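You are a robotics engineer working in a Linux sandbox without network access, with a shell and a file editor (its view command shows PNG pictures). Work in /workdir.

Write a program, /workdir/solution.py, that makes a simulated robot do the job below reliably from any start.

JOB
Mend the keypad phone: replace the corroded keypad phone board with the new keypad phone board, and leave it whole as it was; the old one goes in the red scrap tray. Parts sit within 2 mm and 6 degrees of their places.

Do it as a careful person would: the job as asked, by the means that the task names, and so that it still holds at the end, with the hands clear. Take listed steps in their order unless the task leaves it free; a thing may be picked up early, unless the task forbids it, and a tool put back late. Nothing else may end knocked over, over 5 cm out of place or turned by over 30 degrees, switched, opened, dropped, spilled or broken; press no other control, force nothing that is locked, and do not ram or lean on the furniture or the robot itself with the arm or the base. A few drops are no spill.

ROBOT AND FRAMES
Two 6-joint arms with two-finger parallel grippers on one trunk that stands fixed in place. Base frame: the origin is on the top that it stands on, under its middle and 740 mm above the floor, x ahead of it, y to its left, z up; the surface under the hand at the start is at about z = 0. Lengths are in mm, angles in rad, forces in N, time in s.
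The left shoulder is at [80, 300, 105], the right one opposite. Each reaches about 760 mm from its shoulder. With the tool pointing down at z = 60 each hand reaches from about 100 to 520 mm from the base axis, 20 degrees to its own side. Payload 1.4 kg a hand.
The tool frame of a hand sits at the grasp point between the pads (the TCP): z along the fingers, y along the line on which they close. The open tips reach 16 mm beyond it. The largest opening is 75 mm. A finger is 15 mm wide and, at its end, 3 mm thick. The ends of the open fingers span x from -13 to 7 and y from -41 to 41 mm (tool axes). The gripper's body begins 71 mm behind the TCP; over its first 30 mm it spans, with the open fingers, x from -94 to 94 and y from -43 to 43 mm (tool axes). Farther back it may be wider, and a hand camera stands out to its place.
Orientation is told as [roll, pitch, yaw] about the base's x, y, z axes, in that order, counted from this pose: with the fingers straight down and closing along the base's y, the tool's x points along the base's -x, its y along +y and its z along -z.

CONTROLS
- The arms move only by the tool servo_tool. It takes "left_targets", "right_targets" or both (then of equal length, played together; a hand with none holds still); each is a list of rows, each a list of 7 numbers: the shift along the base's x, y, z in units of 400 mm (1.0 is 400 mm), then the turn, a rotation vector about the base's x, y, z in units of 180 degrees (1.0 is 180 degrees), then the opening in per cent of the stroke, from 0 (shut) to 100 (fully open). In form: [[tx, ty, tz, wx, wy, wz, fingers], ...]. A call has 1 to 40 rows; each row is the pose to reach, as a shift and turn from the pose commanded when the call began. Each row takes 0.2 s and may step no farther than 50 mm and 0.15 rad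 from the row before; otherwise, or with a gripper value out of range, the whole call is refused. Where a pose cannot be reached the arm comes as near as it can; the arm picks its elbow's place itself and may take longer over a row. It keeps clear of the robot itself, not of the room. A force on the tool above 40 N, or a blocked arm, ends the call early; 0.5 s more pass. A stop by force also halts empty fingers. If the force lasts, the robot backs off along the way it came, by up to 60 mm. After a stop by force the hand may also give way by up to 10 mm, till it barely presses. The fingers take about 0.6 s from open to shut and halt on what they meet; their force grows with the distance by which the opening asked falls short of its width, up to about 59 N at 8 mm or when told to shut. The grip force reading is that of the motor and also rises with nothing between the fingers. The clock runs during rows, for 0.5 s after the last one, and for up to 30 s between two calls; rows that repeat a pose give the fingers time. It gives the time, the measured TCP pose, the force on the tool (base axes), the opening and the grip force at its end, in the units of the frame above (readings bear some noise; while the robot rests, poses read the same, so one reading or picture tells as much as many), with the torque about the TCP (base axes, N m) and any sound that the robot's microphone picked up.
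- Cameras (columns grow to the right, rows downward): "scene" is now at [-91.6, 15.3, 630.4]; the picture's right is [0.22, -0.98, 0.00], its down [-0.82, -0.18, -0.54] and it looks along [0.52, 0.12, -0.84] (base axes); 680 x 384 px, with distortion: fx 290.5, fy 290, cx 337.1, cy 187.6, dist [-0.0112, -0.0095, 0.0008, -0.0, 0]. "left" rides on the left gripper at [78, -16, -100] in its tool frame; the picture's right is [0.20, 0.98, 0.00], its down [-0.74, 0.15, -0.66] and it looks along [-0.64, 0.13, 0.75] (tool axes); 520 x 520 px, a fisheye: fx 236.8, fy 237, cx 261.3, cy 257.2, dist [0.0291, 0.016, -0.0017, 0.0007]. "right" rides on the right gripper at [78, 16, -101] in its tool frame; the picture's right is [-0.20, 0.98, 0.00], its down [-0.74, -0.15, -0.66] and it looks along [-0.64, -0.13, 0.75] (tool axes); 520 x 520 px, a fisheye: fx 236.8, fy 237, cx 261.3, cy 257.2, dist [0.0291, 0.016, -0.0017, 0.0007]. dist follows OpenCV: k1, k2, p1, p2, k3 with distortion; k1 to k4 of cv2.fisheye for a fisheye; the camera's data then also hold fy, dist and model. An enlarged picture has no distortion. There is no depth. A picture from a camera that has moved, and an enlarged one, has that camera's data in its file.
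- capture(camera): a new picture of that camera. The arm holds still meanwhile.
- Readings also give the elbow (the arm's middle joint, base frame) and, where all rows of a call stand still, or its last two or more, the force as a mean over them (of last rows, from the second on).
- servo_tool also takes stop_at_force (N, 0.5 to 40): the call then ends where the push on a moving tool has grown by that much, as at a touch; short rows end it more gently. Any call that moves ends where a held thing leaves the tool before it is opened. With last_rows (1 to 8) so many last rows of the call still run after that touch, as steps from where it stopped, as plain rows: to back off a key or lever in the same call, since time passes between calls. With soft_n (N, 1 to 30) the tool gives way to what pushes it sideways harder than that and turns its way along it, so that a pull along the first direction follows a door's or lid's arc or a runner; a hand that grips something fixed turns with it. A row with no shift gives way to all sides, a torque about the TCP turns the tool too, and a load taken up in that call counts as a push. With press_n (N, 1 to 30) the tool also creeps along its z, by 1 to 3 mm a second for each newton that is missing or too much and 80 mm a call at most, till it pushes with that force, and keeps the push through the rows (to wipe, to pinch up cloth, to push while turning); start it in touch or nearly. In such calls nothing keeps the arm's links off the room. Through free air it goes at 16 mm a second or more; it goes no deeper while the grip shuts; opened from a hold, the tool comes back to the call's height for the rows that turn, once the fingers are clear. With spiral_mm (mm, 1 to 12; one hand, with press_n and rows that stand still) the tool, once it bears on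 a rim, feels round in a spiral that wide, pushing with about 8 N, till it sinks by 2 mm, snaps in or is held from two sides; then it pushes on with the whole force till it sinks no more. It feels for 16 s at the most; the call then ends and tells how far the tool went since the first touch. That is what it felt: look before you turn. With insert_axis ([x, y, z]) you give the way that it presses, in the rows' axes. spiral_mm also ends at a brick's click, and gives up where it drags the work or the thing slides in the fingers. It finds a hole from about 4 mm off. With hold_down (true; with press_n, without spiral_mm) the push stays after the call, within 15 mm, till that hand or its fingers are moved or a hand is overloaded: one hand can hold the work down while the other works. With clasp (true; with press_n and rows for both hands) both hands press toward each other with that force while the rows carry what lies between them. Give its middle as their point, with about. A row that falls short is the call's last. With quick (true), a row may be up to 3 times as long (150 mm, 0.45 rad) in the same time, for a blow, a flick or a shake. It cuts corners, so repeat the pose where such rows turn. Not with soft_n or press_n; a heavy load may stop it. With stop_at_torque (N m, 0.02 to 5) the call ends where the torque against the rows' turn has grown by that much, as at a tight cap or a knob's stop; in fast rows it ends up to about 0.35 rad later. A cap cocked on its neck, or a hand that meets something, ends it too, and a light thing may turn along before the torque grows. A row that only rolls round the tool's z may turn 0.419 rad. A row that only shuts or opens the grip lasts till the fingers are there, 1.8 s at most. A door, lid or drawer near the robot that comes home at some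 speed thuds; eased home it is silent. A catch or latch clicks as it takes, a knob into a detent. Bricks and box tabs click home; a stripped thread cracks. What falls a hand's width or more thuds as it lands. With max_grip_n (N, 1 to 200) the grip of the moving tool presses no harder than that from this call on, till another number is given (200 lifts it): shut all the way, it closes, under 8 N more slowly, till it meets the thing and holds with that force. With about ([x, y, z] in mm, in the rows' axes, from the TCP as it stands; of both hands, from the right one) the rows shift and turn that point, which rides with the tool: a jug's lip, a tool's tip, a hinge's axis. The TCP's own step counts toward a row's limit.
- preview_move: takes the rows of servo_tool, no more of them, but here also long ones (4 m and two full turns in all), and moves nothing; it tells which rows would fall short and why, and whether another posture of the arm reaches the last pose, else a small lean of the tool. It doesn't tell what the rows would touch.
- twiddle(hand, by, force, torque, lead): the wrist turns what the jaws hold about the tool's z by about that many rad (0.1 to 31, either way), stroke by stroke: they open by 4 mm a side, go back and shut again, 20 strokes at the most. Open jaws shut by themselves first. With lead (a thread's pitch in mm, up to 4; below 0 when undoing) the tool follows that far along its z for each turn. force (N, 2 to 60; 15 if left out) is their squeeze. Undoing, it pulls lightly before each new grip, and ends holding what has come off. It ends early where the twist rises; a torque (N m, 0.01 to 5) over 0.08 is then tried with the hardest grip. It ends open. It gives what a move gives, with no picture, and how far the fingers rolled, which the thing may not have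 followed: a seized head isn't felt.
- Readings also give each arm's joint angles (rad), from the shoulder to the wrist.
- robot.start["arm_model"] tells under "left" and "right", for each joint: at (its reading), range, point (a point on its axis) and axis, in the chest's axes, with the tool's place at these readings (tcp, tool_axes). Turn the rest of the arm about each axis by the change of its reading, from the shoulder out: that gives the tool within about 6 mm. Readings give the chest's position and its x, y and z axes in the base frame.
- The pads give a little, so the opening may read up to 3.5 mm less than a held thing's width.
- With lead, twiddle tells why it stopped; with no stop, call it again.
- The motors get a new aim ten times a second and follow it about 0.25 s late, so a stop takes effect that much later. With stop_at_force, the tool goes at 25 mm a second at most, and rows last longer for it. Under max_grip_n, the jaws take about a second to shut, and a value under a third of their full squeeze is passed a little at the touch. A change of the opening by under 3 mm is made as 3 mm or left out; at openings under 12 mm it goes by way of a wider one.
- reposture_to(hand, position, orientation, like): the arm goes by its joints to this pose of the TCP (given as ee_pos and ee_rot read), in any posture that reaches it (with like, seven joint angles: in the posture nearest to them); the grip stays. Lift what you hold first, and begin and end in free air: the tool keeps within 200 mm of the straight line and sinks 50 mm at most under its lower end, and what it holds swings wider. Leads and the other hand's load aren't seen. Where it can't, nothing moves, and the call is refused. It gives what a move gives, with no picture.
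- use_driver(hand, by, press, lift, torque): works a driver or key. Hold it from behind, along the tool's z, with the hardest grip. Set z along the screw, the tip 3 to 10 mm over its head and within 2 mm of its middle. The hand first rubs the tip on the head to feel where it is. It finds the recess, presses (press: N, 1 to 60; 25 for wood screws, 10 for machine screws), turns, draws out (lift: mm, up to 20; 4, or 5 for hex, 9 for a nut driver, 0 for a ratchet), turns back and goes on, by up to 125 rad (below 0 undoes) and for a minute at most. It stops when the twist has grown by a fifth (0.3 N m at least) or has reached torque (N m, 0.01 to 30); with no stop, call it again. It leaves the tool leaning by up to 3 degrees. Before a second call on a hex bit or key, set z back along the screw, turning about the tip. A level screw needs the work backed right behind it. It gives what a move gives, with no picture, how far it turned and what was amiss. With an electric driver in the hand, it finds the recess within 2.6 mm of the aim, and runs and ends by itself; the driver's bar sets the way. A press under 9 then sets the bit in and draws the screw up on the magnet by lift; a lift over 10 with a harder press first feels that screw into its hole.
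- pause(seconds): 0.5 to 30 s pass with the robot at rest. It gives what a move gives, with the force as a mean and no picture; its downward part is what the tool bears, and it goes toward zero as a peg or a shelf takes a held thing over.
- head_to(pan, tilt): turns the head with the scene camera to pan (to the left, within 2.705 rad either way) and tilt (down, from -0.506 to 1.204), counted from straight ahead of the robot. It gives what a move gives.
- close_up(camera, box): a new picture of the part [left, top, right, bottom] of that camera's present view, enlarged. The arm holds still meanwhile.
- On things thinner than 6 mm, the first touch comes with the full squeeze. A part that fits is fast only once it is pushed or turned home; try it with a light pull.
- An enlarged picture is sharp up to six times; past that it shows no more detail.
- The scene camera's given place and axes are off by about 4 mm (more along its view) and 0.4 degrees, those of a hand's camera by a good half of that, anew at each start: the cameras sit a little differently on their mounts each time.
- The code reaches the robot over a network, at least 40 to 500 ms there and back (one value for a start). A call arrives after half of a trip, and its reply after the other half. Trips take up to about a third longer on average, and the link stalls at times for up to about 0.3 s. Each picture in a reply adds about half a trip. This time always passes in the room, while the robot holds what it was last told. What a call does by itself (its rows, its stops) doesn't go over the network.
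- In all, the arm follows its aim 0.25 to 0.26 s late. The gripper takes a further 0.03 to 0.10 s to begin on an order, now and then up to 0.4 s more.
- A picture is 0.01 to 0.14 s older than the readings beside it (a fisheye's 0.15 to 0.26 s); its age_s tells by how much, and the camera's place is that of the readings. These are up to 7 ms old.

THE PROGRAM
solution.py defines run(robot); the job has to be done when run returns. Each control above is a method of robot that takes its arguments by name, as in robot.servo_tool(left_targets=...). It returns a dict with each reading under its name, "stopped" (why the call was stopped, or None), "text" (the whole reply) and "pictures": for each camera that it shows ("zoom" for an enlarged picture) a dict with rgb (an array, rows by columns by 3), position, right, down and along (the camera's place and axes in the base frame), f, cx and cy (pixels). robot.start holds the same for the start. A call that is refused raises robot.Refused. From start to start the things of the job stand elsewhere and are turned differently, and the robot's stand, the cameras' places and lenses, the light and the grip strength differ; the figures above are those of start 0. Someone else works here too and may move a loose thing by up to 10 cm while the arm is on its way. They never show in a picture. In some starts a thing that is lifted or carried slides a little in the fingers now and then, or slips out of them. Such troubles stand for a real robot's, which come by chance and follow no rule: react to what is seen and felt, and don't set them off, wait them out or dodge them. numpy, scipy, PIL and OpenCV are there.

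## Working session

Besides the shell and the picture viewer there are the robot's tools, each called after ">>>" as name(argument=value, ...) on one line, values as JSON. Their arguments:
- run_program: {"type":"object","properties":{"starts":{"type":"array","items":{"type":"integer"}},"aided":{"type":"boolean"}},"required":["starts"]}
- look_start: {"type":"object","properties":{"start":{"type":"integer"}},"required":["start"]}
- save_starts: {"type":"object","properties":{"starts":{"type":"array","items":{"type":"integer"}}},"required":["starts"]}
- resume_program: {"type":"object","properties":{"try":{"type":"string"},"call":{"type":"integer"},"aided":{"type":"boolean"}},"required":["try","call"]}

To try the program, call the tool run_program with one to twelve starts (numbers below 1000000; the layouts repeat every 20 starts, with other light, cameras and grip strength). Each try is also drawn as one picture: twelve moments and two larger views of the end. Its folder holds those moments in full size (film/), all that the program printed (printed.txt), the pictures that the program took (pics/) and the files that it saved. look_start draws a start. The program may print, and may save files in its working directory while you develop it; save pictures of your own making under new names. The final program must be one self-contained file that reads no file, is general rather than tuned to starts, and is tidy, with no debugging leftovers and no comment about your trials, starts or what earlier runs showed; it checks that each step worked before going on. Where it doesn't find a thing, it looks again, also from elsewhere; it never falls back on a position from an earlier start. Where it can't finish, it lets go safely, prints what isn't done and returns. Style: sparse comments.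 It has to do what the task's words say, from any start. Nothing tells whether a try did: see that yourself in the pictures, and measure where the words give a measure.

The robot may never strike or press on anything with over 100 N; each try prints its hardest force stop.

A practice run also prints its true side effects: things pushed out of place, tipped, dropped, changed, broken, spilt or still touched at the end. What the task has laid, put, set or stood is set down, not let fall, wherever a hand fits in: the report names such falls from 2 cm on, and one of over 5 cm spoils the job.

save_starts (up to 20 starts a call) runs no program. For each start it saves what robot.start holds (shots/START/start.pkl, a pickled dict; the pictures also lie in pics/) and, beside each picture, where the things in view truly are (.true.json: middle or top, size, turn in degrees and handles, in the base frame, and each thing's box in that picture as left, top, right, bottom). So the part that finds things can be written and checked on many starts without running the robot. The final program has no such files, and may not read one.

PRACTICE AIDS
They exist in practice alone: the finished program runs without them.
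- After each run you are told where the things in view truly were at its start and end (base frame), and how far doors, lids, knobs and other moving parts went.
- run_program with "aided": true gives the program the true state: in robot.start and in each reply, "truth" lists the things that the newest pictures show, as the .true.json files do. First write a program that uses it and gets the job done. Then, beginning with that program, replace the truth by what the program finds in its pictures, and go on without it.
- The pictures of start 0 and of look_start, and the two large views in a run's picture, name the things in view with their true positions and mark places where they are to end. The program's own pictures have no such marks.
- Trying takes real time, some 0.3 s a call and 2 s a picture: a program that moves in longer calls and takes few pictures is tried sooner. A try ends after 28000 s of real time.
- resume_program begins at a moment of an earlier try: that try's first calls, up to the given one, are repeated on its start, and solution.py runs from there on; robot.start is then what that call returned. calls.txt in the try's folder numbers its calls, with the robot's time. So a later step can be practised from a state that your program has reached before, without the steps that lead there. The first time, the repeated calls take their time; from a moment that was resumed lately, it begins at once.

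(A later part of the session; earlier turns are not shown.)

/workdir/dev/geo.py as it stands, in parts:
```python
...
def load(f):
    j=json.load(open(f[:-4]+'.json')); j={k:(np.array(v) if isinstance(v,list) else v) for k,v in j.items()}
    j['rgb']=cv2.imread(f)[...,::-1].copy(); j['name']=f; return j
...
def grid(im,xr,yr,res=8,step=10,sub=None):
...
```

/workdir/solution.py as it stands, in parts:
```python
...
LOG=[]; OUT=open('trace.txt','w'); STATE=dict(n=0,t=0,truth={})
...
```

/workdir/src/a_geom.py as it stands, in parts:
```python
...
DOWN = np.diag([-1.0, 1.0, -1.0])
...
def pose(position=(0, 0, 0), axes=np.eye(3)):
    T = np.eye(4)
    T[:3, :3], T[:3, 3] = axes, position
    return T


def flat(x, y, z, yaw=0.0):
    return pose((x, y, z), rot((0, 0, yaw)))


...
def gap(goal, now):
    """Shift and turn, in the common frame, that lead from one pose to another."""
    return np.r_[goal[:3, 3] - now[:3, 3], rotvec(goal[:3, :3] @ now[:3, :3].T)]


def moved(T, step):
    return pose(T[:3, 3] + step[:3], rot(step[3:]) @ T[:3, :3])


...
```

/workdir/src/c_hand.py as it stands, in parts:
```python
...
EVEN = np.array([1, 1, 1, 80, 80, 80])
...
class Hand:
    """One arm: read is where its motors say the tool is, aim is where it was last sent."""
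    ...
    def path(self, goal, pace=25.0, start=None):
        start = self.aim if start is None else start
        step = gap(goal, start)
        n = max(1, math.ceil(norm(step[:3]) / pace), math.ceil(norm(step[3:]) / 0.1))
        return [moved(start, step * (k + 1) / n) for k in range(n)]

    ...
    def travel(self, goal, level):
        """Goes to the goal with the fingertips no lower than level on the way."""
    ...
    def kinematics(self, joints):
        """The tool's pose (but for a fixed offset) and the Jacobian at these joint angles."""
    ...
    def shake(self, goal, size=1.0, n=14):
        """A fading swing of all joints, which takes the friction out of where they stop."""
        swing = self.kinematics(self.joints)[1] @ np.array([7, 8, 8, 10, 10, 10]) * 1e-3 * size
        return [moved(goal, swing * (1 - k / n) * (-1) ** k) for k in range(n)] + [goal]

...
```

```bash
cd /workdir && cut -c1-230 runs/024_start12/trace.txt | tail -150; cat runs/024_start12/printed.txt | head -40
```

```text
[10 16s]   travel r [354.  46. 104.] miss [-0.7 -2.  -3.1] [-0.3  0.2 -0.3] calls 1
[11 16s]   glance right phone clamp True [402.32  78.18   0.  ] -35 [0.7, 0.42, 0.4]
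[12 16s]   m r ['phone'] 0.90/651 tip [-16.17 -40.76  87.46] [43.3  2.4 -3.1]   f [-0.5 -0.3  1. ] op 75.0
[14 21s]   m r ['phone'] 0.98/546 tip [ -4.17 -39.77  44.36] [44.9 -0.3 -1.4]   f [ 0.2 -0.1 -0.6] op 0.0
[17 29s]   m r ['phone'] 0.99/511 tip [ -2.14 -34.9   25.87] [45.  -0.6 -1.6]   f [0.8 0.7 0.3] op 0.0
[21 40s]   m r ['phone'] 0.99/494 tip [ -5.49 -30.5   21.07] [45.2 -0.7 -1.2]   f [-0.1  0.4  0.4] op 0.0
[23 48s]   bear (7, 10) [ -2.51 -24.28  16.37] [-0.27 -3.16  7.34]
[24 52s]   travel l [399.  74.  87.] miss [-0.1 -0.1 -2.2] [ 0.2  0.1 -0.3] calls 1
[25 52s]   m l ['phone', 'back '] 0.96/617 0.96/205 tip [-3.25 -0.71 71.71] [  0.6 -10.3   0.3]  rel [-1.   -0.17  0.57 -0.64 -0.73 -0.13]  f [-1.2  1.3 -0.7] op 75.0
[25 52s] > grasp back of the phone 18.0 phone clamp
[27 56s]   m l ['back ', 'phone'] 1.00/214 0.93/579 tip [17.49 -2.09 45.47] [-0.3 -8.2 -0.2]  rel [ 0.55  0.08 -0.26  0.3   0.55  0.08]  f [-0.6  0.5 -0.8] op 56.0
[33 75s]   m l ['back ', 'phone'] 1.00/214 0.94/564 tip [19.32 -0.05 38.15] [-0.  -8.1 -0.1]  rel [ 0.55  0.07 -0.26  0.34  0.53  0.07]  f [ 1.7 -0.2  0.7] op 56.0
[39 94s]   m l ['back ', 'phone'] 1.00/201 0.94/538 tip [19.16  2.37 23.39] [ 0.4 -8.2  0.1]  rel [ 0.69  0.11 -0.29  0.54  0.49  0.09]  f [ 1.  -0.2 -0.2] op 56.0
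[45 114s]   m l ['back ', 'phone'] 1.00/213 0.94/537 tip [19.32  1.81 24.81] [ 0.2 -8.1  0.3]  rel [ 0.63  0.08 -0.27  0.48  0.56  0.08]  f [1.8 1.2 0.7] op 56.0
[51 133s]   m l ['back ', 'phone'] 1.00/211 0.94/540 tip [19.58  1.77 24.44] [ 0.1 -7.8 -0.2]  rel [ 0.63  0.1  -0.3   0.52  0.57  0.07]  f [ 4.1 -0.3 -0.8] op 55.8
[53 137s]   pull 6.1 40.7 [ 0.4  2.  -3.4]
[54 138s]   pull 9.1 40.7 [-2.1  3.4 -5.2]
[55 139s]   pull 11.8 41.0 [-1.   1.8 -4.9]
[56 140s]   pull 14.7 41.1 [-1.8  2.7 -7.5]
[57 141s]   pull 17.6 41.2 [-1.2  3.6 -8.5]
[58 142s] HEARD pop
[58 142s]   pull 20.3 41.5 [ -2.6   3.5 -10.4]
[59 144s]   pull 23.1 41.7 [ -2.7   3.5 -10.9]
[60 145s]   pull 25.9 41.9 [ -0.6   2.8 -10.2]
[61 146s]   pull 28.4 42.4 [  0.4   2.7 -10.7]
[62 147s]   pull 31.1 42.7 [ -0.4   3.8 -13. ]
[63 148s]   pull 33.6 43.2 [ -1.9   3.6 -15.7]
[64 149s] HEARD snap, pop
[64 149s]   pull 13.6 66.2 [ 2.5 -1.2 -1.1]
[64 149s] > unbrace
[66 158s]   travel r [ 300. -400.  150.] miss [0.4 0.  0.2] [-0.2  0.4 -0.1] calls 1
[67 158s]   m l ['phone', 'back '] 0.99/162 0.96/377 tip [10.16 -4.61 50.21] [-1.9 -5.1 -0.5]  rel [-8.63 -4.52 26.04 -1.66  0.34 -0.47]  inhand [-18.67  -0.04  -1.12   0.22  -2.56   0.15] f [ 3.8 -2.1 -0.4] op 46.4
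[70 163s]   m l ['phone', 'back '] 0.98/160 1.00/480 tip [20.15 42.86 42.6 ] [-0.2 -5.8 -0.2]  rel [ 1.41 42.92 18.23  0.33 -0.41 -0.04]  inhand [-18.63   0.    -1.08   0.56  -2.61   0.18] f [ 0.9 -0.5  0. ] op 46.4
[71 163s] shows True
[71 163s] > lay_back_aside
[71 163s] > fetch back of the phone
[72 163s]   m l ['back '] 0.94/154 tip [18.78 -0.04 24.3 ] [-0.6 -5.4 -0.2]   inhand [-18.66  -0.    -1.15   0.58  -2.61   0.21] f [ 0.9 -0.5  0. ] op 46.4
[74 163s] spot [284.3   -7.77 -17.3 ] -0.02589183939955156
[75 169s]   travel l [303.  -9.  48.] miss [-0.2  1.3  1.5] [-0.2 -0.3  0.1] calls 1
[76 169s]   m l ['back '] 0.95/155 tip [18.8  -0.03 24.32] [-0.3 -5.5 -0.2]   inhand [-18.69  -0.01  -1.15   0.33  -2.54   0.19] f [-1.3  2.3 -1.1] op 46.4
[76 169s] > set_down 
[79 178s]   raise (-4,) [-0.42  0.17 -1.75] [ 0.6  0.1 -0.3]
[80 179s]   raise (-4,) [-0.12  0.57 -1.45] [ 0.  -0.2  0. ]
[81 180s]   raise (-4,) [-0.92  0.27 -1.65] [-3.8  2.2 -0.8]
[82 182s]   raise (-4,) [-0.22  1.07 -3.45] [0.1 1.  2.1]
[83 183s]   raise (-4,) [-0.62  0.67 -7.25] [ 1.4 -0.2  3. ]
[83 183s] > release 9
[85 187s]   raise (28,) [-0.42 -0.93  4.65] [ 0.2  0.8 -0.7]
[86 187s]   m l ['back '] 0.96/205 tip [17.78  0.96 40.65] [ 0.2 -4.3 -0.2]   f [ 0.2  0.8 -0.7] op 56.4
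[86 187s] > scrap_old_board
[86 187s] > fetch corroded board
[86 187s] > find corroded board
[87 191s]   travel l [400.  75.  87.] miss [ 1.  -0.4 -1.6] [-0.2  0.2 -0.2] calls 1
[88 191s]   glance left corroded board True [402.8   73.32   1.94] -40 [0.78, 0.37, 0.29]
[89 191s]   m l ['corro'] 0.95/294 0.69/212 tip [-3.63 -2.04 71.74] [  1.3 -10.5   0.2]   f [ 2.  -2.8  0.8] op 56.4
[89 191s] > grasp corroded board
[91 199s]   m l ['corro'] 0.95/294 tip [-2.03 -0.61 37.64] [-0.2 -7.9  0.2]   f [-0.8  0.4 -0.2] op 52.4
[97 218s]   m l ['corro'] 0.95/293 tip [-0.87  0.36 26.38] [ 0.  -7.9 -0.1]   f [-0.5  1.4 -0.5] op 52.4
[102 233s]   m l ['corro'] 0.93/287 tip [-0.07 -0.91 20.68] [-0.  -7.8 -0.2]   f [ 1.6 -1.2  0.3] op 52.4
[104 239s]   raise (16,) [ 1.15 -0.93  4.43] [ 0.5  1.1 -1.2]
[105 239s]   m l ['corro'] 0.96/246 tip [-0.04 -0.17 20.6 ] [-0.2 -7.8 -0.1]   inhand [ 0.03  0.17 -0.    0.14 -0.24  0.16] f [ 0.5  1.1 -1.2] op 42.4
[105 239s] > find scrap tray
[106 242s]   travel l [319. -56.  65.] miss [-1.5  0.5  1.2] [0.1 0.1 0.3] calls 1
[107 242s]   glance left scrap tray True [ 322. -124.    0.] 0 [0.88, 0.49, 0.45]
[108 242s]   m l ['scrap'] 0.92/122 tip [-4.78 69.13 48.03] [-1.3 -9.8  0.4]   f [-1.2  2.6 -1.1] op 42.4
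[110 247s]   m l ['scrap', 'corro'] 0.90/230 0.93/129 tip [-1.75 -0.68 31.12] [-6.6 -7.6  0.3]  rel [-1.59 -0.35 10.3  -6.31 -0.07  0.01]  inhand [ 0.15  0.17 -0.18  0.31 -0.46  0.1 ] f [ 3.7 -5.4  2.4] op 42.4
[110 247s] > set_down 
[112 253s]   raise (-4,) [-0.7  -0.66  0.99] [ 0.8 -0.7  0.1]
[113 254s]   raise (-4,) [-0.7  -0.76  3.49] [ 1.2 -1.7  0.7]
[114 255s]   raise (-4,) [-0.4  -0.86  1.89] [ 1.1 -2.1  0.8]
[115 257s]   raise (-4,) [-0.4  -0.96 -2.01] [ 1.4 -2.7  1.8]
[116 258s]   raise (-4,) [-0.1  -0.76 -5.61] [ 1.7 -1.8  2.9]
[116 258s] > release 7
[118 262s]   raise (28,) [-0.1   0.04 -1.81] [-0.6  1.9 -0.6]
[119 262s]   m l ['scrap', 'corro'] 0.93/139 0.98/302 tip [-0.17  0.75 34.93] [-6.2 -7.6  0.3]  rel [  0.02   1.86 -14.59  -0.23   0.42  -0.04]  f [-0.6  1.9 -0.6] op 50.4
[119 262s] > fit_new_board
[119 262s] > fetch new board
[119 262s] > find new board
[120 264s] REACH row 3 (row 3: joint 4 at its end (1 is at the shoulder); short by 10.0 mm and 0.0 rad)
[120 264s] ! find new board a move of the left arm was cut short
[120 264s] ! fetch new board a move of the left arm was cut short
[120 264s] ! fit_new_board a move of the left arm was cut short
[120 264s] > recover
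[122 266s] REACH row 2 (row 2: joint 4 at its end (1 is at the shoulder); short by 6.0 mm and 0.0 rad)
[122 266s] ! recover a move of the left arm was cut short
[122 266s] > fit_new_board
[122 266s] > fetch new board
[122 266s] > find new board
[123 268s] REACH row 2 (row 2: joint 4 at its end (1 is at the shoulder); short by 8.0 mm and 0.0 rad)
[123 268s] ! find new board a move of the left arm was cut short
[123 268s] ! fetch new board a move of the left arm was cut short
[123 268s] ! fit_new_board a move of the left arm was cut short
[123 268s] > recover
[125 270s] REACH row 2 (row 2: joint 4 at its end (1 is at the shoulder); short by 7.0 mm and 0.0 rad)
[125 270s] ! recover a move of the left arm was cut short
[125 270s] > fit_new_board
[125 270s] > fetch new board
[125 270s] > find new board
[126 275s]   travel l [326. 312.  84.] miss [2.3 0.3 1.4] [ 0.1 -0.2 -0.5] calls 1
[127 275s]   glance left new board True [328.  308.  -13.2] 0 [0.9, 0.31, 0.28]
[128 275s]   m l ['new b'] 0.98/301 0.73/225 tip [-1.74  4.18 78.41] [  0.3 -10.6   0.9]   f [-0.1 -1.3  0. ] op 56.4
[128 275s] > grasp new board
[131 286s]   m l ['new b'] 1.00/307 tip [-2.14 -0.12 37.14] [-0.1 -7.7  0.4]   f [-0.8 -0.2  0. ] op 51.6
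[133 290s]   m l ['new b'] 1.00/308 tip [-0.84 -0.74 27.06] [ 0.  -8.   0.2]   f [ 0.7 -0.2  0.5] op 51.6
[139 309s]   m l ['new b'] 1.00/308 tip [-0.49 -0.46 19.93] [-0.1 -7.9 -0. ]   f [0.1 0.9 0.3] op 51.6
[145 328s]   m l ['new b'] 1.00/308 tip [-1.17  0.75 20.86] [-0.1 -7.8 -0.1]   f [0.3 0.8 0.5] op 51.6
[147 333s]   raise (16,) [ 2.76 -0.24  0.33] [-2.3 -0.1 -1.9]
[148 333s]   m l ['new b'] 1.00/254 tip [-1.07 -0.13 21.47] [-0.3 -7.8  0.1]   inhand [ 1.07  0.13 -0.87  0.3  -0.17 -0.05] f [-2.3 -0.1 -1.9] op 42.4
[148 333s] > carry_to_clamp
[148 333s] > find phone clamp
[149 337s]   travel l [441. 131.  65.] miss [ 2.6 -0.9 -0.8] [ 0.2  0.4 -0.6] calls 1
[150 337s]   glance left phone clamp True [400.8   71.32   1.94] -40 [1.19, 0.5, 0.44]
[151 337s]   m l ['phone'] 0.97/549 tip [-5.16 71.26 50.46] [  1.2 -10.3   0.9]   f [-2.3  1.7 -0.8] op 42.4
[151 337s]   lean 8 floor 0.2
[152 340s]   travel l [400.  72.  65.] miss [ 0.7 -0.1 -2.3] [ 0.4  0.7 -0.2] calls 1
[153 340s]   m l ['phone', 'new b'] 0.95/242 1.00/468 tip [-1.1  -1.93 49.75] [-0.5 -8.9  0.3]  rel [-0.3  -1.77 28.49 -0.71 -1.02  0.22]  inhand [ 0.82  0.15 -0.66 -0.18 -0.15 -0.01] f [-0.2  0.5 -0.2] op 42.4
[153 340s] > line_up 14 1.2
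[155 344s]   m l ['phone', 'new b'] 0.94/239 1.00/493 tip [-1.84 -1.55 34.89] [ 0.  -7.8  0.1]  rel [-0.96 -1.4  13.57 -0.16  0.01  0.11]  inhand [ 0.87  0.15 -0.72 -0.19 -0.16  0.01] f [-1.2  0.8 -0.3] op 42.4
[157 349s]   m l ['phone', 'new b'] 0.95/241 1.00/498 tip [-0.84 -0.8  34.91] [ 0.1 -7.9  0. ]  rel [-0.81 -1.02 14.7   0.12  0.68  0.38]  inhand [ 0.03 -0.21  0.4   0.02  0.53  0.36] f [-1.6  1.4 -0.3] op 42.4
[159 353s]   m l ['phone', 'new b'] 0.96/244 1.00/494 tip [-0.03  1.34 34.03] [-0.1 -8.4 -0.4]  rel [ 0.81  1.49 12.78 -0.29 -0.5  -0.34]  inhand [ 0.84  0.15 -0.66 -0.22 -0.13  0.03] f [-0.5  0.4 -1.3] op 42.4
[161 358s]   m l ['phone', 'new b'] 0.96/244 1.00/503 tip [-1.39  0.52 34.  ] [ 0.3 -7.8  0.1]  rel [-0.59  0.65 12.83 -0.15  0.03  0.17]  inhand [ 0.8   0.14 -0.57 -0.39 -0.16  0.02] f [ 1.6 -0.1  0.6] op 42.4
[161 358s] > line_up 5 0.4
[167 377s]   m l ['phone', 'new b'] 0.96/245 0.99/536 tip [-1.42  0.36 25.2 ] [ 0.3 -7.9 -0. ]  rel [-0.54  0.49  4.13 -0.1  -0.1   0.04]  inhand [ 0.88  0.13 -0.47 -0.44 -0.2   0.05] f [ 1.  -1.3  0.4] op 42.4
[173 396s]   m l ['phone', 'new b'] 0.95/242 0.99/537 tip [-3.08  1.73 26.02] [ 0.5 -7.7 -0.1]  rel [-2.15  1.87  4.94 -0.25  0.03 -0.03]  inhand [ 0.92  0.16 -0.48 -0.74 -0.27  0.05] f [-1.8  0.4 -0.6] op 42.4
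[179 415s]   m l ['phone', 'new b'] 0.97/246 1.00/536 tip [-1.34  0.04 25.55] [ 0.8 -7.8  0.1]  rel [-0.37  0.16  4.6  -0.21 -0.14  0.24]  inhand [ 0.97  0.13 -0.35 -0.98 -0.29  0.1 ] f [-3.4  1.3 -1.1] op 42.4
[183 427s]   m l ['phone', 'new b'] 0.97/247 0.99/531 tip [-0.84 -0.66 25.99] [ 0.9 -7.7 -0.4]  rel [ 0.19 -0.53  5.1  -0.13 -0.08 -0.11]  inhand [ 1.02  0.16 -0.29 -1.01 -0.36  0.19] f [-0.3 -0.2 -0.6] op 42.4
[189 446s]   m l ['phone', 'new b'] 0.97/247 1.00/538 tip [-2.46  1.24 24.02] [ 0.9 -7.3 -0.1]  rel [-1.54  1.3   3.46 -0.53  0.44  0.17]  inhand [ 0.9   0.09  0.05 -1.46 -0.27  0.19] f [-0.5  0.1  0.1] op 42.4
[191 449s]   m l ['phone', 'new b'] 0.98/248 0.99/539 tip [-2.36  1.22 23.85] [ 1.  -7.8 -0.1]  rel [-1.4   1.33  3.22 -0.45 -0.08  0.13]  inhand [ 0.95  0.14 -0.03 -1.43 -0.31  0.2 ] f [-1.1  0.5  3. ] op 42.4
[191 449s] > release
[193 454s]   raise (28,) [ 2.29 -0.53  3.62] [ 0.1 -0.8 -0.4]
[194 454s]   m l ['phone', 'new b'] 1.00/568 0.92/284 tip [-3.5   1.07 39.32] [ 1.  -7.2 -0.1]  rel [-1.42  1.37  3.35 -0.18  4.34  0.19]  f [ 0.1 -0.8 -0.4] op 52.4
[194 454s] ! fit_new_board the new board is not on its pins
Traceback (most recent call last):
  File "solution.py", line 1086, in run
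    try: _run(Spy(robot))
         ~~~~^^^^^^^^^^^^
  File "solution.py", line 1019, in run
    Repair(robot).run()
    ~~~~~~~~~~~~~~~~~^^
  File "solution.py", line 1014, in run
    self.attempt(step, 3)
    ~~~~~~~~~~~~^^^^^^^^^
  File "solution.py", line 1001, in attempt
    return step()
  File "solution.py", line 1052, in g
    try: r=f(s,*a,**k)
           ~^^^^^^^^^^
  File "solution.py", line 977, in fit_new_board
    raise Setback('the new board is not on its pins')
<run_path>.Setback: the new board is not on its pins
pull 15.7; REACH 120 row 3 (row 3: joint 4 at its end (1 is at the shoulder); short by 10.0 mm and 0.0 rad)
a move of the left arm was cut short; trying again
REACH 122 row 2 (row 2: joint 4 at its end (1 is at the shoulder); short by 6.0 mm and 0.0 rad)
REACH 123 row 2 (row 2: joint 4 at its end (1 is at the shoulder); short by 8.0 mm and 0.0 rad)
a move of the left arm was cut short; trying again
REACH 125 row 2 (row 2: joint 4 at its end (1 is at the shoulder); short by 7.0 mm and 0.0 rad)
CRASH ~~~^^
  File "solution.py", line 1014, in run
    self.attempt(step, 3)
    ~~~~~~~~~~~~^^^^^^^^^
  File "solution.py", line 1001, in attempt
    return step()
  File "solution.py", line 1052, in g
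    try: r=f(s,*a,**k)
           ~^^^^^^^^^^
  File "solution.py", line 977, in fit_new_board
    raise Setback('the new board is not on its pins')
<run_path>.Setback: the new board is not on its pins
```

```bash
cd /workdir && cat dev/x1.py; for d in runs/015* runs/016* runs/017* runs/018*; do echo $d; cut -c1-200 $d/printed.txt | head -12; done
```

```text
np.set_printoptions(precision=1, suppress=True, linewidth=200)
import re
def run(robot):
    L=Hand(robot,'left'); R=Hand(robot,'right')
    def bp(C,y,z,tilt=45,mix=.3,X=-4):
        tips=apply(C,(X,y,z)); away=tips-R.model['point'][0]
        sw=mix*wrap(math.atan2(away[1],away[0])-math.pi/2-yaw_of(C))
        return pose(tips,C[:3,:3]@rot((0,0,sw))@rot((math.radians(tilt),0,0))@DOWN)@pose((0,0,-TIP))
    def miss(H): g=gap(H.aim,H.read); return np.r_[g[:3],np.degrees(g[3:])]
    C=flat(365,90,0,math.radians(53))
    R.travel(bp(C,-50,85),90); print('A',miss(R),R.stopped,R.joints)
    R.go(bp(C,-50,70)); print('B',miss(R),R.stopped,R.joints)
    for C in (flat(363,74,50,math.radians(53)),flat(402,68,50,math.radians(-38)),flat(409,55,50,math.radians(20))):
        R.go(bp(C,-90,40)); print('C',miss(R))
        for XL,lean in ((18,0),(18,10),(0,0),(0,10)):
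            G=C@pose((XL,0,24),rot((0,-math.radians(lean),0))@DOWN)@pose((0,0,-TIP))
            if not L.reaches(G,0): print('no reach',XL,lean); continue
            L.grip=46; L.settle(G,2,2); out=[]
            for tilt,mix in ((45,.3),(45,0),(52,.3),(52,0)):
                ys=list(range(-50,10,2))
                rows=[[*map(float,gap(bp(C,y,18.5,tilt,mix),R.aim)/np.repeat([400,math.pi],3)),0] for y in ys]
                t=robot.preview_move(right_targets=rows)['text']
                m=re.search(r'row (\d+)',t)
                out.append((tilt,mix,ys[int(m.group(1))-1] if m else None,'other' in t))
            print(round(math.degrees(yaw_of(C))),XL,lean,out,L.stopped)
    print(t[:600])
runs/015_start1
hold [ 0.1 -1.3 16.4] [-29. -36. -61. -13.   7.  -2.] 
[(19, 1.4, -9.8), (22, 1.7, -11.4), (25, 19.9, -1.3)]
[-0.88  0.25 -1.69] [-0.5  -0.2   6.57]
[('phone cl', 17.0), ('blue fro', 55.0), ('black mi', 59.0), ('blue bat', 64.0)]
runs/015_start15
hold [ 3.1  0.9 13.5] [-17. -34. -70. -13.   4.  -2.] 
[(25, 2.0, -11.6), (28, 2.0, -12.8), (31, 18.0, -2.5)]
[-1.2   0.57 -1.54] [-0.14 -1.51  5.9 ]
[('phone cl', 17.0), ('blue fro', 62.0), ('black mi', 66.0), ('blue bat', 71.0)]
runs/015_start2
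hold [-0.3  0.4 13.2] [-48. -56. -92. -18.  13.  -1.] 
[(25, 1.8, -11.4), (28, 2.0, -13.2), (31, 29.4, -2.8)]
[-0.69  0.46 -1.43] [ 0.09 -0.8   2.11]
[('phone cl', 17.0), ('blue fro', 22.0), ('black mi', 69.0), ('blue bat', 75.0), ('corroded', 24.0)]
runs/015_start35
hold [ 2.   2.  14.4] [-17. -33. -71. -14.   5.  -2.] 
[(22, 1.3, -11.6), (25, 1.5, -13.7), (28, 22.9, -1.4)]
[-0.03 -0.17 -1.21] [-0.07 -0.9   5.46]
[('phone cl', 17.0), ('blue fro', 22.0), ('black mi', 64.0), ('blue bat', 69.0), ('corroded', 24.0)]
runs/015_start4
hold [-2.4 -1.4 14.9] [-22. -37. -68. -14.   5.  -2.] 
[(16, 1.1, -9.1), (19, 1.4, -11.9), (22, 17.1, -1.6)]
[ 0.   -0.14 -1.98] [ 0.33 -0.48  5.82]
[('phone cl', 17.0), ('blue fro', 53.0), ('black mi', 57.0), ('blue bat', 63.0)]
runs/015_start6
hold [ 1.  -0.7 15. ] [-52. -52. -84. -16.  14.  -1.] 
[(31, 2.2, -14.2), (34, 2.4, -14.1), (37, 23.8, -5.6)]
[-1.77  1.36 -1.55] [-0.23  0.46  3.38]
[('phone cl', 17.0), ('blue fro', 22.0), ('black mi', 74.0), ('blue bat', 80.0), ('corroded', 24.0)]
runs/015_start7
hold [-0.9 -1.   0.9] [0. 0. 0. 0. 0. 0.] stopped in row 10 (r
[(34, 3.2, -15.3), (37, 4.6, -16.3), (40, 38.8, -0.8)]
[-0.41 -0.04 -2.06] [ 0.68 -0.08  4.78]
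[('phone cl', 18.0), ('blue fro', 72.0), ('black mi', 77.0), ('blue bat', 82.0)]
runs/015_start8
hold [-0.1  0.3 14.2] [-44. -56. -80. -18.  12.  -1.] 
[(16, 1.2, -9.3), (19, 1.3, -12.1), (22, 17.8, -1.1)]
[-0.84  0.79 -1.44] [ 0.46 -0.46  4.39]
[('phone cl', 17.0), ('blue fro', 22.0), ('black mi', 58.0), ('blue bat', 64.0), ('corroded', 24.0)]
runs/016_start1
hold [-1.4 -1.1 12.4] [-22. -27. -49. -10.   6.  -2.] 
slow (29.5, -13.5, [-0.03, -0.06, 0.02], ' cl17 fro39  mi43 bat49') (25.2, ' cl17 fro22  mi26 bat31')
again (30, -13.5, [0.04, -0.03, 0.03], ' cl17 fro22  mi51 bat56') (24.7, ' cl17 fro22  mi26 bat31')
roll (36, -16.4, [0.06, -0.02, -0.04], ' cl17 fro55  mi59 bat64') (31.7, ' cl17 fro34  mi38 bat43')
pitch (20, -0.9, [0.0, -0.07, -0.01], ' cl17 fro41  mi45 bat50') (28.4, ' cl17 fro28  mi32 bat38')
yaw (14, -1.5, [-0.03, 0.03, 0.01], ' cl17 fro35  mi39 bat45') (27.9, ' cl17 fro27  mi32 bat37')
fast  cl17 fro79  mi83 bat88 (27.5, ' cl17 fro27  mi31 bat37')
runs/016_start15
hold [ 0.4  0.9 10.5] [-12. -26. -56. -10.   3.  -2.] 
slow (31.5, -12.4, [0.01, -0.03, 0.03], ' cl17 fro40  mi45 bat50') (27.5, ' cl17 fro22  mi26 bat31')
again (30, -14.9, [0.02, -0.05, 0.01], ' cl17 fro22  mi52 bat57') (26.0, ' cl17 fro22  mi26 bat31')
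roll (34, -16.5, [0.04, -0.01, -0.01], ' cl17 fro56  mi60 bat65') (30.4, ' cl17 fro34  mi38 bat43')
pitch (22, -1.1, [0.02, -0.05, -0.04], ' cl17 fro41  mi45 bat50') (27.5, ' cl17 fro22  mi26 bat31')
yaw (24, -12.5, [-0.01, -0.05, -0.04], ' cl17 fro22  mi41 bat46') (27.5, ' cl17 fro22  mi26 bat31')
fast  cl17 fro22  mi84 bat90 (24.3, ' cl17 fro22  mi26 bat31')
runs/016_start4
hold [-0.6 -0.1 11.4] [-16. -29. -55. -11.   4.  -2.] 
slow (25.5, -12.8, [-0.01, -0.03, 0.07], ' cl17 fro38  mi42 bat48') (24.8, ' cl17 fro22  mi26 bat31')
again (24, -13.8, [-0.01, -0.04, 0.04], ' cl17 fro22  mi39 bat45') (26.3, ' cl17 fro22  mi26 bat31')
roll (28, -15.7, [0.06, 0.02, -0.02], ' cl17 fro45  mi49 bat54') (29.4, ' cl17 fro34  mi38 bat43')
pitch (22, -0.5, [0.02, -0.08, 0.01], ' cl17 fro42  mi47 bat52') (26.1, ' cl17 fro22  mi26 bat31')
yaw (34, -15.2, [0.02, -0.08, 0.0], ' cl17 fro48  mi52 bat58') (24.0, ' cl17 fro22  mi26 bat31')
fast  cl17 fro22  mi85 bat90 (26.2, ' cl17 fro22  mi26 bat31')
runs/016_start8
hold [-1.  -1.  12.7] [-33. -42. -65. -14.   9.  -1.] 
slow (22.5, -11.3, [-0.06, -0.08, 0.07], ' cl17 fro22  mi37 bat43') (27.4, ' cl17 fro22  mi26 bat31')
again (27, -14.1, [-0.03, -0.04, -0.01], ' cl17 fro39  mi43 bat49') (27.7, ' cl17 fro22  mi26 bat31')
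roll (34, -15.1, [0.03, -0.04, -0.01], ' cl17 fro51  mi55 bat61') (31.3, ' cl17 fro34  mi38 bat43')
pitch (22, -0.6, [-0.05, -0.03, 0.03], ' cl17 fro41  mi45 bat51') (27.4, ' cl17 fro22  mi26 bat31')
yaw (26, -13.4, [0.03, -0.05, -0.04], ' cl17 fro22  mi38 bat44') (26.8, ' cl17 fro22  mi26 bat31')
fast  cl17 fro22  mi84 bat90 (27.2, ' cl17 fro22  mi26 bat31')
runs/017_start1
hold [ 0.2 -0.1 11.8] [-22. -27. -49. -10.   6.  -2.] 
[(45, 'S', ' mi26 bat31'), (45, 'F', ' mi26 bat31'), (45, 'S', ' mi26 bat31'), (15, 'S', ' mi26 bat31'), (15, 'S', ' mi26 bat31'), (15, 'F', ' mi26 bat31')] [('heard', 'pop')] ([('heard', 'snap')], ' 
runs/017_start15
hold [-0.4  0.4 10.7] [-13. -26. -57. -10.   3.  -2.] 
[(45, 'S', ' mi26 bat31'), (45, 'F', ' mi26 bat31'), (45, 'S', ' mi26 bat31'), (15, 'S', ' mi26 bat31'), (15, 'F', ' mi26 bat31'), (15, 'S', ' mi26 bat31')] [('heard', 'pop')] ([('heard', 'snap')], ' 
runs/017_start4
hold [-0.2  0.  11.8] [-16. -29. -55. -11.   4.  -2.] 
[(45, 'S', ' mi26 bat31'), (45, 'F', ' mi26 bat31'), (45, 'F', ' mi26 bat31'), (15, 'S', ' mi26 bat31'), (15, 'S', ' mi26 bat31'), (15, 'S', ' mi26 bat31')] [('heard', 'pop')] ([('heard', 'snap')], ' 
runs/017_start7
hold [-1.   0.2 11.8] [-33. -55. -85. -17.   9.   0.] 
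[(45, 'F', ' mi26 bat31'), (45, 'F', ' mi26 bat31'), (45, 'S', ' mi26 bat31'), (15, 'S', ' mi26 bat31'), (15, 'S', ' mi26 bat31'), (15, 'F', ' mi26 bat31')] [('heard', 'pop')] ([('heard', 'snap')], ' 
runs/018_start1
wedge [ -3.2  -31.89  21.54] [ -3.75 -32.98  19.88] [ -6.95 -25.1   19.82] [ -6.92 -25.13  19.74] [-2.24 -4.96  8.38] 
[(-10.5, 'F', ' mi26 bat31'), (-16.0, 'S', ' mi26 bat31'), (-10.8, 'S', ' mi26 bat31'), (-10.3, 'F', ' mi27 bat33')] [ -6.85 -25.2   19.62]
runs/018_start15
wedge [ -3.67 -32.39  20.75] [ -5.29 -32.46  19.23] [ -6.54 -25.64  19.35] [ -6.57 -25.64  19.31] [ 3.25 -5.01  9.6 ] 
[(-8.1, 'F', ' mi26 bat31'), (-14.8, 'S', ' mi37 bat42'), (-1.1, 'S', ' mi38 bat43'), (-1.2, 'S', ' mi39 bat44')] [ -9.56 -17.37  17.91]
runs/018_start4
wedge [ -4.29 -32.38  21.21] [ -3.87 -33.68  19.73] [ -6.09 -25.45  19.82] [ -6.08 -25.39  19.7 ] [ 1.65 -7.1  10.35] 
[(-9.0, 'F', ' mi26 bat31'), (-13.1, 'S', ' mi38 bat43'), (0.2, 'S', ' mi37 bat42'), (-2.0, 'S', ' mi39 bat44')] [-11.97 -13.52  19.55]
runs/018_start7
wedge [ -3.96 -32.28  20.41] [ -3.82 -33.58  18.96] [ -1.74 -23.43  19.04] [ -1.65 -23.49  18.92] [ 0.02 -1.23  6.72] 
[(-14.8, 'S', ' mi26 bat31'), (-16.0, 'S', ' mi26 bat31'), (-15.6, 'S', ' mi26 bat31'), (-15.3, 'F', ' mi26 bat31')] [  0.74 -23.75  19.14]
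```

```bash
cd /workdir && cat dev/kin.py dev/lib.py; ls old; cat runs/024_start15/printed.txt | head -30; cut -c1-200 runs/024_start15/trace.txt | sed -n 1,50p
```

```text
exec(open('dev/lib.py').read())
START=pickle.load(open('shots/0/start.pkl','rb'))
def fk(side,q):
    m=START['arm_model'][side]; T=np.eye(4)
    for axis,point,at,now in zip(m['axis'],m['point'],m['at'],q):
        if norm(axis)>0:
            R=rot(np.array(axis)/norm(axis)*(now-at)); T=T@pose(point-R@point,R)
    return pose((0,0,105))@T@pose(m['tcp'],np.array(m['tool_axes']).T)
def ik(side,G,q0=None):
    m=START['arm_model'][side]; q0=np.array(m['at'] if q0 is None else q0); r=np.array(m['range']); act=[0,1,3,4,5,6]
    def f(x):
        q=q0.copy(); q[act]=x; return gap(G,fk(side,q))*(1,1,1,200,200,200)
    s=least_squares(f,q0[act].clip(r[act,0]+1e-3,r[act,1]-1e-3),bounds=(r[act,0],r[act,1])); q=q0.copy(); q[act]=s.x
    return q,norm(s.fun),np.minimum(s.x-r[act,0],r[act,1]-s.x).min()
LAY=[]
for s in range(20):
    t={x['name']:x for x in json.load(open(f'shots/{s}/pics/000_scene.true.json'))['things']}
    LAY.append(t)
if __name__=='__main__':
    for k,v in START['arm_model']['right'].items(): print(k,v)
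    print(fk('right',START['right_joint angles']))
    for s,t in enumerate(LAY):
        g=lambda n:(t[n]['centre'][:2],t[n]['yaw']+90) if n in t else None
        print(s,g('phone clamp'),g('new keypad phone board'),g('red scrap tray'),g('water damage lesson board'),g('leaflet'))
import sys,glob,pickle,json,time; sys.path.insert(0,'dev')
from geo import load,camT,rect,grid,save,back,proj,tf
for _f in ('src/a_geom.py','src/b_vision.py','src/c_hand.py','src/d_things.py'): exec(open(_f).read())
def overlay(p,T,shape,others=(),scale=1,col=(0,255,0),im=None):
    s=Shot(p); P=shape.points[shape.visible(inv(T)[:3,3],others)]
    if im is None: im=cv2.resize(p['rgb'],None,fx=scale,fy=scale,interpolation=cv2.INTER_CUBIC)
    for u,v in (s.project(apply(T,P))+0.5)*scale-0.5:
        if 0<=u<im.shape[1]-1 and 0<=v<im.shape[0]-1: cv2.circle(im,(int(round(u)),int(round(v))),0 if scale<1.5 else 1,col,-1)
    return im
def tile(ims,cols,f='pics/m.png'):
    h=max(i.shape[0] for i in ims); w=max(i.shape[1] for i in ims)
    W=np.zeros((h*((len(ims)+cols-1)//cols),w*min(cols,len(ims)),3),np.uint8)
    for k,i in enumerate(ims): W[k//cols*h:k//cols*h+i.shape[0],k%cols*w:k%cols*w+i.shape[1]]=i
    save(f,W)
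def half(p):
    p=dict(p); p['cx']=p['cx']-.4; p['cy']=p['cy']-.4; return p
def tonepic(v):
    col=dict(orange=(255,120,0),gold=(200,200,0),green=(0,255,0),blue=(0,80,255),red=(255,0,0),mat=(90,90,90))
    return sum(v.tones[k][...,None]*np.array(c) for k,c in col.items()).clip(0,255).astype(np.uint8)
np.set_printoptions(precision=2, suppress=True, linewidth=180)
a_geom.py
b_vision.py
c_hand.py
pull 14.4; REACH 94 row 1 (row 1: the arm can't take that pose from this posture; short by 12.0 mm and 0.0 rad
a move of the left arm was cut short; trying again
REACH 96 row 3 (row 3: the arm can't take that pose from this posture; short by 6.0 mm and 0.0 rad)
REACH 97 row 2 (row 2: the arm can't take that pose from this posture; short by 9.0 mm and 0.0 rad)
a move of the left arm was cut short; trying again
REACH 99 row 3 (row 3: the arm can't take that pose from this posture; short by 5.0 mm and 0.0 rad)
CRASH ~~~^^
  File "solution.py", line 1014, in run
    self.attempt(step, 3)
    ~~~~~~~~~~~~^^^^^^^^^
  File "solution.py", line 1001, in attempt
    return step()
  File "solution.py", line 1052, in g
    try: r=f(s,*a,**k)
           ~^^^^^^^^^^
  File "solution.py", line 977, in fit_new_board
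    raise Setback('the new board is not on its pins')
<run_path>.Setback: the new board is not on its pins

[1 0s] calib left True 0.98/157 [  81.4   -13.72 -101.85]
[2 0s] calib right True 0.97/156 [ 74.2   14.89 -96.97]
[4 0s] survey [('phone clamp', array([368.,  72.]), 50), ('new board', array([342., 214.]), 0), ('scrap tray', array([ 326., -224.]), 0)] True
[4 0s] > open_phone
[4 0s] > find phone clamp
[5 6s]   travel l [369.  72.  84.] miss [-0.9 -0.4 -0.5] [ 0.2 -0.2 -0.2] calls 1
[6 6s]   glance left phone clamp True [362.  70.   0.] 50 [0.94, 0.38, 0.36]
[7 6s]   m l ['phone'] 0.96/648 tip [ 6.5  -4.16 66.74] [ 1.  -0.9 -0.8]   f [-0.7  1.2 -0.1] op 75.0
[7 6s]   lean 0 floor 1.9
[8 6s]   m l ['phone', 'back '] 0.96/654 1.00/214 tip [ 6.52 -4.22 66.72] [ 1.  -0.9 -0.8]  rel [-0.    0.   -0.03 -0.26 -0.05 -0.05]  f [-0.7  1.2 -0.1] op 75.0
[8 6s] > pull_back_off
[9 12s]   travel l [340. 400. 110.] miss [-0.5  0.5 -0.1] [-0.2  0.2 -0. ] calls 1
[9 12s] > brace
[10 16s]   travel r [383.  16. 103.] miss [-0.3  0.5 -1.5] [0.1 0.4 0.1] calls 1
[11 16s]   glance right phone clamp True [363.52  90.12   0.  ] 55 [0.73, 0.45, 0.35]
[12 16s]   m r ['phone'] 0.89/617 tip [-34.42 -51.58  85.83] [ 43.4 -11.  -39.2]   f [-1.8 -0.9 -0.7] op 75.0
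[14 25s]   m r ['phone'] 0.97/624 tip [ -1.16 -43.44  43.24] [ 42.8 -14.4 -36. ]   f [ 0.   0.3 -0.2] op 0.0
[16 29s]   m r ['phone'] 0.99/598 tip [ -3.19 -36.25  26.46] [ 43.3 -14.3 -34.8]   f [ 1.5  0.4 -0.2] op 0.0
[18 34s]   m r ['phone'] 0.98/586 tip [ -4.03 -32.02  19.22] [ 43.5 -14.3 -34.4]   f [-0.4 -0.8 -0.3] op 0.0
[20 42s]   bear (7, 10) [ -4.43 -21.52  17.1 ] [ 1.32 -5.78  9.64]
[21 46s]   travel l [362.  69.  87.] miss [-0.3 -1.2 -0.8] [0.3 0.3 0.4] calls 1
[22 46s]   m l ['phone', 'back '] 0.93/620 1.00/213 tip [ 0.31 -0.96 68.83] [ 0.6 -1.2 -0.3]  rel [ 0.04  0.02 -0.11 -0.18 -0.12 -0.06]  f [-1.   0.  -0.7] op 75.0
[22 46s] > grasp back of the phone 18.0 phone clamp
[24 50s]   m l ['back ', 'phone'] 0.95/203 0.91/581 tip [16.18 -0.54 46.17] [ 0.5  0.2 -0.2]  rel [-0.14  0.01  0.27  0.33  0.55  0.14]  f [-0.9 -0.7  0.1] op 55.9
[28 62s]   m l ['back ', 'phone'] 1.00/213 0.96/601 tip [18.44 -0.55 36.93] [-1.  -0.   0.2]  rel [-0.16 -0.13  0.37 -0.56  0.51  0.12]  f [ 1.8 -0.2  0.7] op 55.9
[31 70s]   m l ['back ', 'phone'] 1.00/204 0.95/539 tip [17.59 -0.7  23.5 ] [ 0.7 -0.1  0. ]  rel [-0.11 -0.03  0.21  0.11  0.4   0.1 ]  f [-0.2  0.6 -1.2] op 55.9
[33 74s]   pull 9.0 42.1 [-3.6  0.7 -5.9]
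[34 76s] HEARD pop
[34 76s]   pull 11.6 42.5 [-3.2  0.  -7.4]
[35 77s] HEARD pop
[35 77s]   pull 14.7 42.4 [-3.9  0.7 -7.9]
[36 78s]   pull 15.9 44.2 [-2.1 -1.2 -9.2]
[37 79s]   pull 18.8 44.3 [-0.9 -0.3 -9. ]
[38 80s]   pull 21.5 44.6 [ -1.3  -0.5 -11.1]
[39 81s]   pull 24.3 44.8 [ -2.   -0.1 -11.7]
[40 82s]   pull 25.7 46.4 [ -5.3   0.7 -13.5]
[41 83s]   pull 28.0 47.1 [ -2.6  -1.2 -12.7]
[42 84s]   pull 30.0 48.1 [ -1.3  -1.5 -13.9]
[43 85s]   pull 31.7 49.4 [ -1.1  -0.5 -14.4]
[44 86s] HEARD snap, pop
[44 86s]   pull 10.7 73.4 [-1.3 -1.2 -3. ]
[44 86s] > unbrace
[46 97s]   travel r [ 300. -398.  146.] miss [ 0.  -1.8  4. ] [-0.3 -0.5  0.2] calls 1
[47 97s]   m l ['phone', 'back '] 0.99/163 0.97/436 tip [17.66 -2.83 55.75] [ 1.5 -0.8  0.3]  rel [ 0.38 -2.94 31.45  0.69 -1.97  0.29]  inhand [-17.31  -0.06  -0.04  -0.77  -1.12   0.02] f [-0.1 -0.3
[50 101s]   m l ['phone', 'back '] 1.00/163 0.99/484 tip [18.39 45.89 39.99] [ 1.6  0.2 -0. ]  rel [ 0.3  45.73 16.47  0.45 -1.54 -0.1 ]  inhand [-18.08  -0.2    0.43  -1.1   -1.71  -0.06] f [-1.   0.
[51 101s] shows True
[51 101s] > lay_back_aside
[51 101s] > fetch back of the phone
[52 101s]   m l ['back '] 0.94/154 tip [18.12  0.17 23.09] [0.9 1.7 0. ]   inhand [-18.08  -0.17   0.37  -0.94  -1.71  -0.03] f [-1.   0.7 -1. ] op 46.5
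[54 101s] spot [271.53 -67.88 -16.35] -0.010279365129740103
```

```bash
cd /workdir && cat > dev/x3.py <<'EOF'

np.set_printoptions(precision=2, suppress=True, linewidth=200)
import pickle
def run(robot):
    H=Hand(robot,'left',[]); rng=np.random.default_rng(1); LOG=[]
    base=flat(380,90,60,-0.5)@pose((0,0,0),DOWN)
    H.travel(base,80)
    def play(tag,poses):
        H.play(poses); LOG.append((tag,H.aim.copy(),H.read.copy(),H.joints.copy()))
    def err(g): m=gap(g,H.read); return max(abs(m)*EVEN)
    J=H.kinematics(H.joints)[1]
    # slow sweep of all joints
    for a in list(np.arange(0,24,2))+list(np.arange(24,-24,-2))+list(np.arange(-24,1,2)):
        play('sweep',[moved(base,J@np.ones(6)*a*1e-3)])
    out={}
    for k in range(4):
        g=moved(base,np.r_[rng.normal(size=3)*6,rng.normal(size=3)*.02]); e=[]
        play('int',H.path(g,4)+[g])
        for i in range(16):
            e.append(err(g))
            if e[-1]<0.25: break
            play('int',[moved(H.aim,gap(g,H.read))])
        print('int',np.round(e,1))
    for size in (1,1.6,2.4):
        ms=[]
        for k in range(6):
            g=moved(base,np.r_[rng.normal(size=3)*3,rng.normal(size=3)*.01])
            play(f'sh{size}',H.path(g,4)+H.shake(g,size,int(14*size))); ms.append(gap(g,H.read)*EVEN)
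        print('shake',size,np.std(ms,0))
    pickle.dump((LOG,H.model),open('log.pkl','wb'))
EOF
cat src/a_geom.py src/b_vision.py src/c_hand.py dev/x3.py > solution.py
```

```text
(no output)
```

>>> run_program(starts=[12,9,15], aided=true)

```text
start 12: the program ran to its end; ended at 219 s after 136 calls; force stops 0; side effects: none; picture: runs/027_start12/film.png
truly, at the start (base frame, mm): phone clamp middle [402.0, 68.0, 18.0], turned -128.0 degrees; new keypad phone board middle [328.0, 307.0, 15.0], turned -91.0 degrees; blue front shell middle [402.0, 68.0, 22.0], turned -128.0 degrees; black middle frame middle [402.0, 68.0, 26.0], turned -128.0 degrees; blue battery cover middle [402.0, 68.0, 31.0], turned -128.0 degrees; red scrap tray inside top [323.0, -133.0, 8.0], turned -91.0 degrees; water damage lesson board middle [346.0, 137.0, 7.0], turned -91.0 degrees; red scrap tray middle [323.0, -133.0, 14.0], turned -91.0 degrees; leaflet middle [635.0, 144.0, 133.0], turned -91.0 degrees
truly, at the end (base frame, mm): phone clamp middle [402.0, 68.0, 18.0], turned -128.0 degrees; new keypad phone board middle [328.0, 307.0, 15.0], turned -91.0 degrees; blue front shell middle [402.0, 68.0, 22.0], turned -128.0 degrees; black middle frame middle [402.0, 68.0, 26.0], turned -128.0 degrees; blue battery cover middle [402.0, 68.0, 31.0], turned -128.0 degrees; red scrap tray inside top [323.0, -133.0, 8.0], turned -91.0 degrees; water damage lesson board middle [346.0, 137.0, 7.0], turned -91.0 degrees; red scrap tray middle [323.0, -133.0, 14.0], turned -91.0 degrees; leaflet middle [635.0, 144.0, 133.0], turned -91.0 degrees
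int [1.8 1.  0.9 1.4 1.4 1.6 0.6 0.5 1.2 1.3 0.8 0.9 1.1 0.5 0.5 0.3]
int [1.3 1.1 0.8 0.7 0.7 0.5 1.6 2.1 1.6 1.5 0.7 1.1 1.3 0.6 1.2 0.9]
int [2.2 0.7 3.  1.6 0.6 1.2 1.6 1.5 1.  1.2 1.2 2.2 1.8 1.  1.  0.3]
int [1.2 1.  0.9 1.1 0.8 1.2 0.4 0.7 0.4 0.3 0.8 0.6 1.  1.1 0.8 1.2]
shake 1 [0.47 0.48 0.62 0.08 0.09 0.09]
shake 1.6 [0.46 0.46 0.61 0.09 0.1  0.13]
shake 2.4 [0.71 0.52 1.16 0.1  0.18 0.17]

start 9: the program ran to its end; ended at 197 s after 130 calls; force stops 0; side effects: none; picture: runs/027_start9/film.png
truly, at the start (base frame, mm): phone clamp middle [336.0, 150.0, 18.0], turned -70.0 degrees; new keypad phone board middle [322.0, 271.0, 15.0], turned -88.0 degrees; blue front shell middle [336.0, 150.0, 22.0], turned -70.0 degrees; black middle frame middle [336.0, 150.0, 26.0], turned -70.0 degrees; blue battery cover middle [336.0, 150.0, 31.0], turned -70.0 degrees; red scrap tray inside top [334.0, -169.0, 8.0], turned -88.0 degrees; red scrap tray middle [334.0, -169.0, 14.0], turned -88.0 degrees; water damage lesson board middle [347.0, 101.0, 7.0], turned -88.0 degrees; leaflet middle [642.0, 136.0, 133.0], turned -91.0 degrees
truly, at the end (base frame, mm): phone clamp middle [336.0, 150.0, 18.0], turned -70.0 degrees; new keypad phone board middle [322.0, 271.0, 15.0], turned -88.0 degrees; blue front shell middle [336.0, 150.0, 22.0], turned -70.0 degrees; black middle frame middle [336.0, 150.0, 26.0], turned -70.0 degrees; blue battery cover middle [336.0, 150.0, 31.0], turned -70.0 degrees; red scrap tray inside top [334.0, -169.0, 8.0], turned -88.0 degrees; water damage lesson board middle [347.0, 101.0, 7.0], turned -88.0 degrees; red scrap tray middle [334.0, -169.0, 14.0], turned -88.0 degrees; leaflet middle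 [642.0, 136.0, 133.0], turned -91.0 degrees
int [0.8 0.5 0.4 0.9 0.3 0.3 0.6 0.7 0.8 0.5 0.5 0.7 1.  1.  1.1 1.5]
int [1.6 0.3 0.8 0.8 0.3 0.4 1.1 1.3 1.1 0.4 0.2]
int [1.8 0.4 0.8 0.3 2.4 1.9 0.7 1.  1.6 0.5 0.5 0.5 0.4 0.9 1.  2.2]
int [0.9 0.9 1.1 1.5 1.5 0.9 0.5 0.4 0.3 0.3 0.3 0.3 0.7 1.4 1.  0.9]
shake 1 [0.23 0.37 0.55 0.08 0.12 0.05]
shake 1.6 [0.38 0.59 0.35 0.13 0.15 0.17]
shake 2.4 [0.52 0.39 0.89 0.07 0.18 0.12]

start 15: the program ran to its end; ended at 204 s after 119 calls; force stops 0; side effects: none; picture: runs/027_start15/film.png
truly, at the start (base frame, mm): phone clamp middle [363.0, 74.0, 18.0], turned -37.0 degrees; new keypad phone board middle [334.0, 214.0, 15.0], turned -91.0 degrees; blue front shell middle [363.0, 74.0, 22.0], turned -37.0 degrees; black middle frame middle [363.0, 74.0, 26.0], turned -37.0 degrees; blue battery cover middle [363.0, 74.0, 31.0], turned -37.0 degrees; red scrap tray inside top [326.0, -226.0, 8.0], turned -91.0 degrees; red scrap tray middle [326.0, -226.0, 14.0], turned -91.0 degrees; water damage lesson board middle [351.0, 44.0, 7.0], turned -91.0 degrees; leaflet middle [635.0, 50.0, 133.0], turned -90.0 degrees
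truly, at the end (base frame, mm): phone clamp middle [363.0, 74.0, 18.0], turned -37.0 degrees; new keypad phone board middle [334.0, 214.0, 15.0], turned -91.0 degrees; blue front shell middle [363.0, 74.0, 22.0], turned -37.0 degrees; black middle frame middle [363.0, 74.0, 26.0], turned -37.0 degrees; blue battery cover middle [363.0, 74.0, 31.0], turned -37.0 degrees; red scrap tray inside top [326.0, -226.0, 8.0], turned -91.0 degrees; water damage lesson board middle [351.0, 44.0, 7.0], turned -91.0 degrees; red scrap tray middle [326.0, -226.0, 14.0], turned -91.0 degrees; leaflet middle [635.0, 50.0, 133.0], turned -90.0 degrees
int [0.5 1.3 1.  2.6 2.4 2.7 1.4 0.9 1.8 1.1 1.  0.9 0.6 0.9 1.8 0.3]
int [2.1 0.9 0.6 1.7 1.  1.  1.3 0.3 0.4 0.4 0.3 1.2 1.2 0.9 0.5 1.2]
int [2.4 0.9 1.6 2.2 1.5 1.  0.9 0.7 0.6 0.8 0.4 0.5 0.3 0.2]
int [1.6 0.5 0.2]
shake 1 [0.39 0.51 0.78 0.07 0.16 0.15]
shake 1.6 [0.47 0.28 0.68 0.06 0.17 0.1 ]
shake 2.4 [0.62 0.28 0.92 0.09 0.15 0.08]
```

```bash
cd /workdir && cat > dev/w10.py <<'EOF'
exec(open('dev/lib.py').read())
import matplotlib; matplotlib.use('Agg'); import matplotlib.pyplot as plt
fig,ax=plt.subplots(3,6,figsize=(16,8))
for r,s in enumerate((12,9,15)):
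    LOG,model=pickle.load(open(f'runs/027_start{s}/log.pkl','rb'))
    H=Hand.__new__(Hand); H.model=model
    L=[l for l in LOG if l[0]=='sweep']
    J=H.kinematics(L[0][3])[1]; base=L[0][1]
    A=np.array([np.linalg.solve(J,gap(l[1],base)) for l in L])*1e3; Q=np.array([np.linalg.solve(J,gap(l[2],base)) for l in L])*1e3
    for j in range(6): ax[r,j].plot(A[:,j],Q[:,j],'.-'); ax[r,j].grid()
plt.tight_layout(); plt.savefig('pics/m.png',dpi=70)
EOF
python3 dev/w10.py
```

```text
Traceback (most recent call last):
  File "/workdir/dev/w10.py", line 2, in <module>
    import matplotlib; matplotlib.use('Agg'); import matplotlib.pyplot as plt
    ^^^^^^^^^^^^^^^^^
ModuleNotFoundError: No module named 'matplotlib'
```

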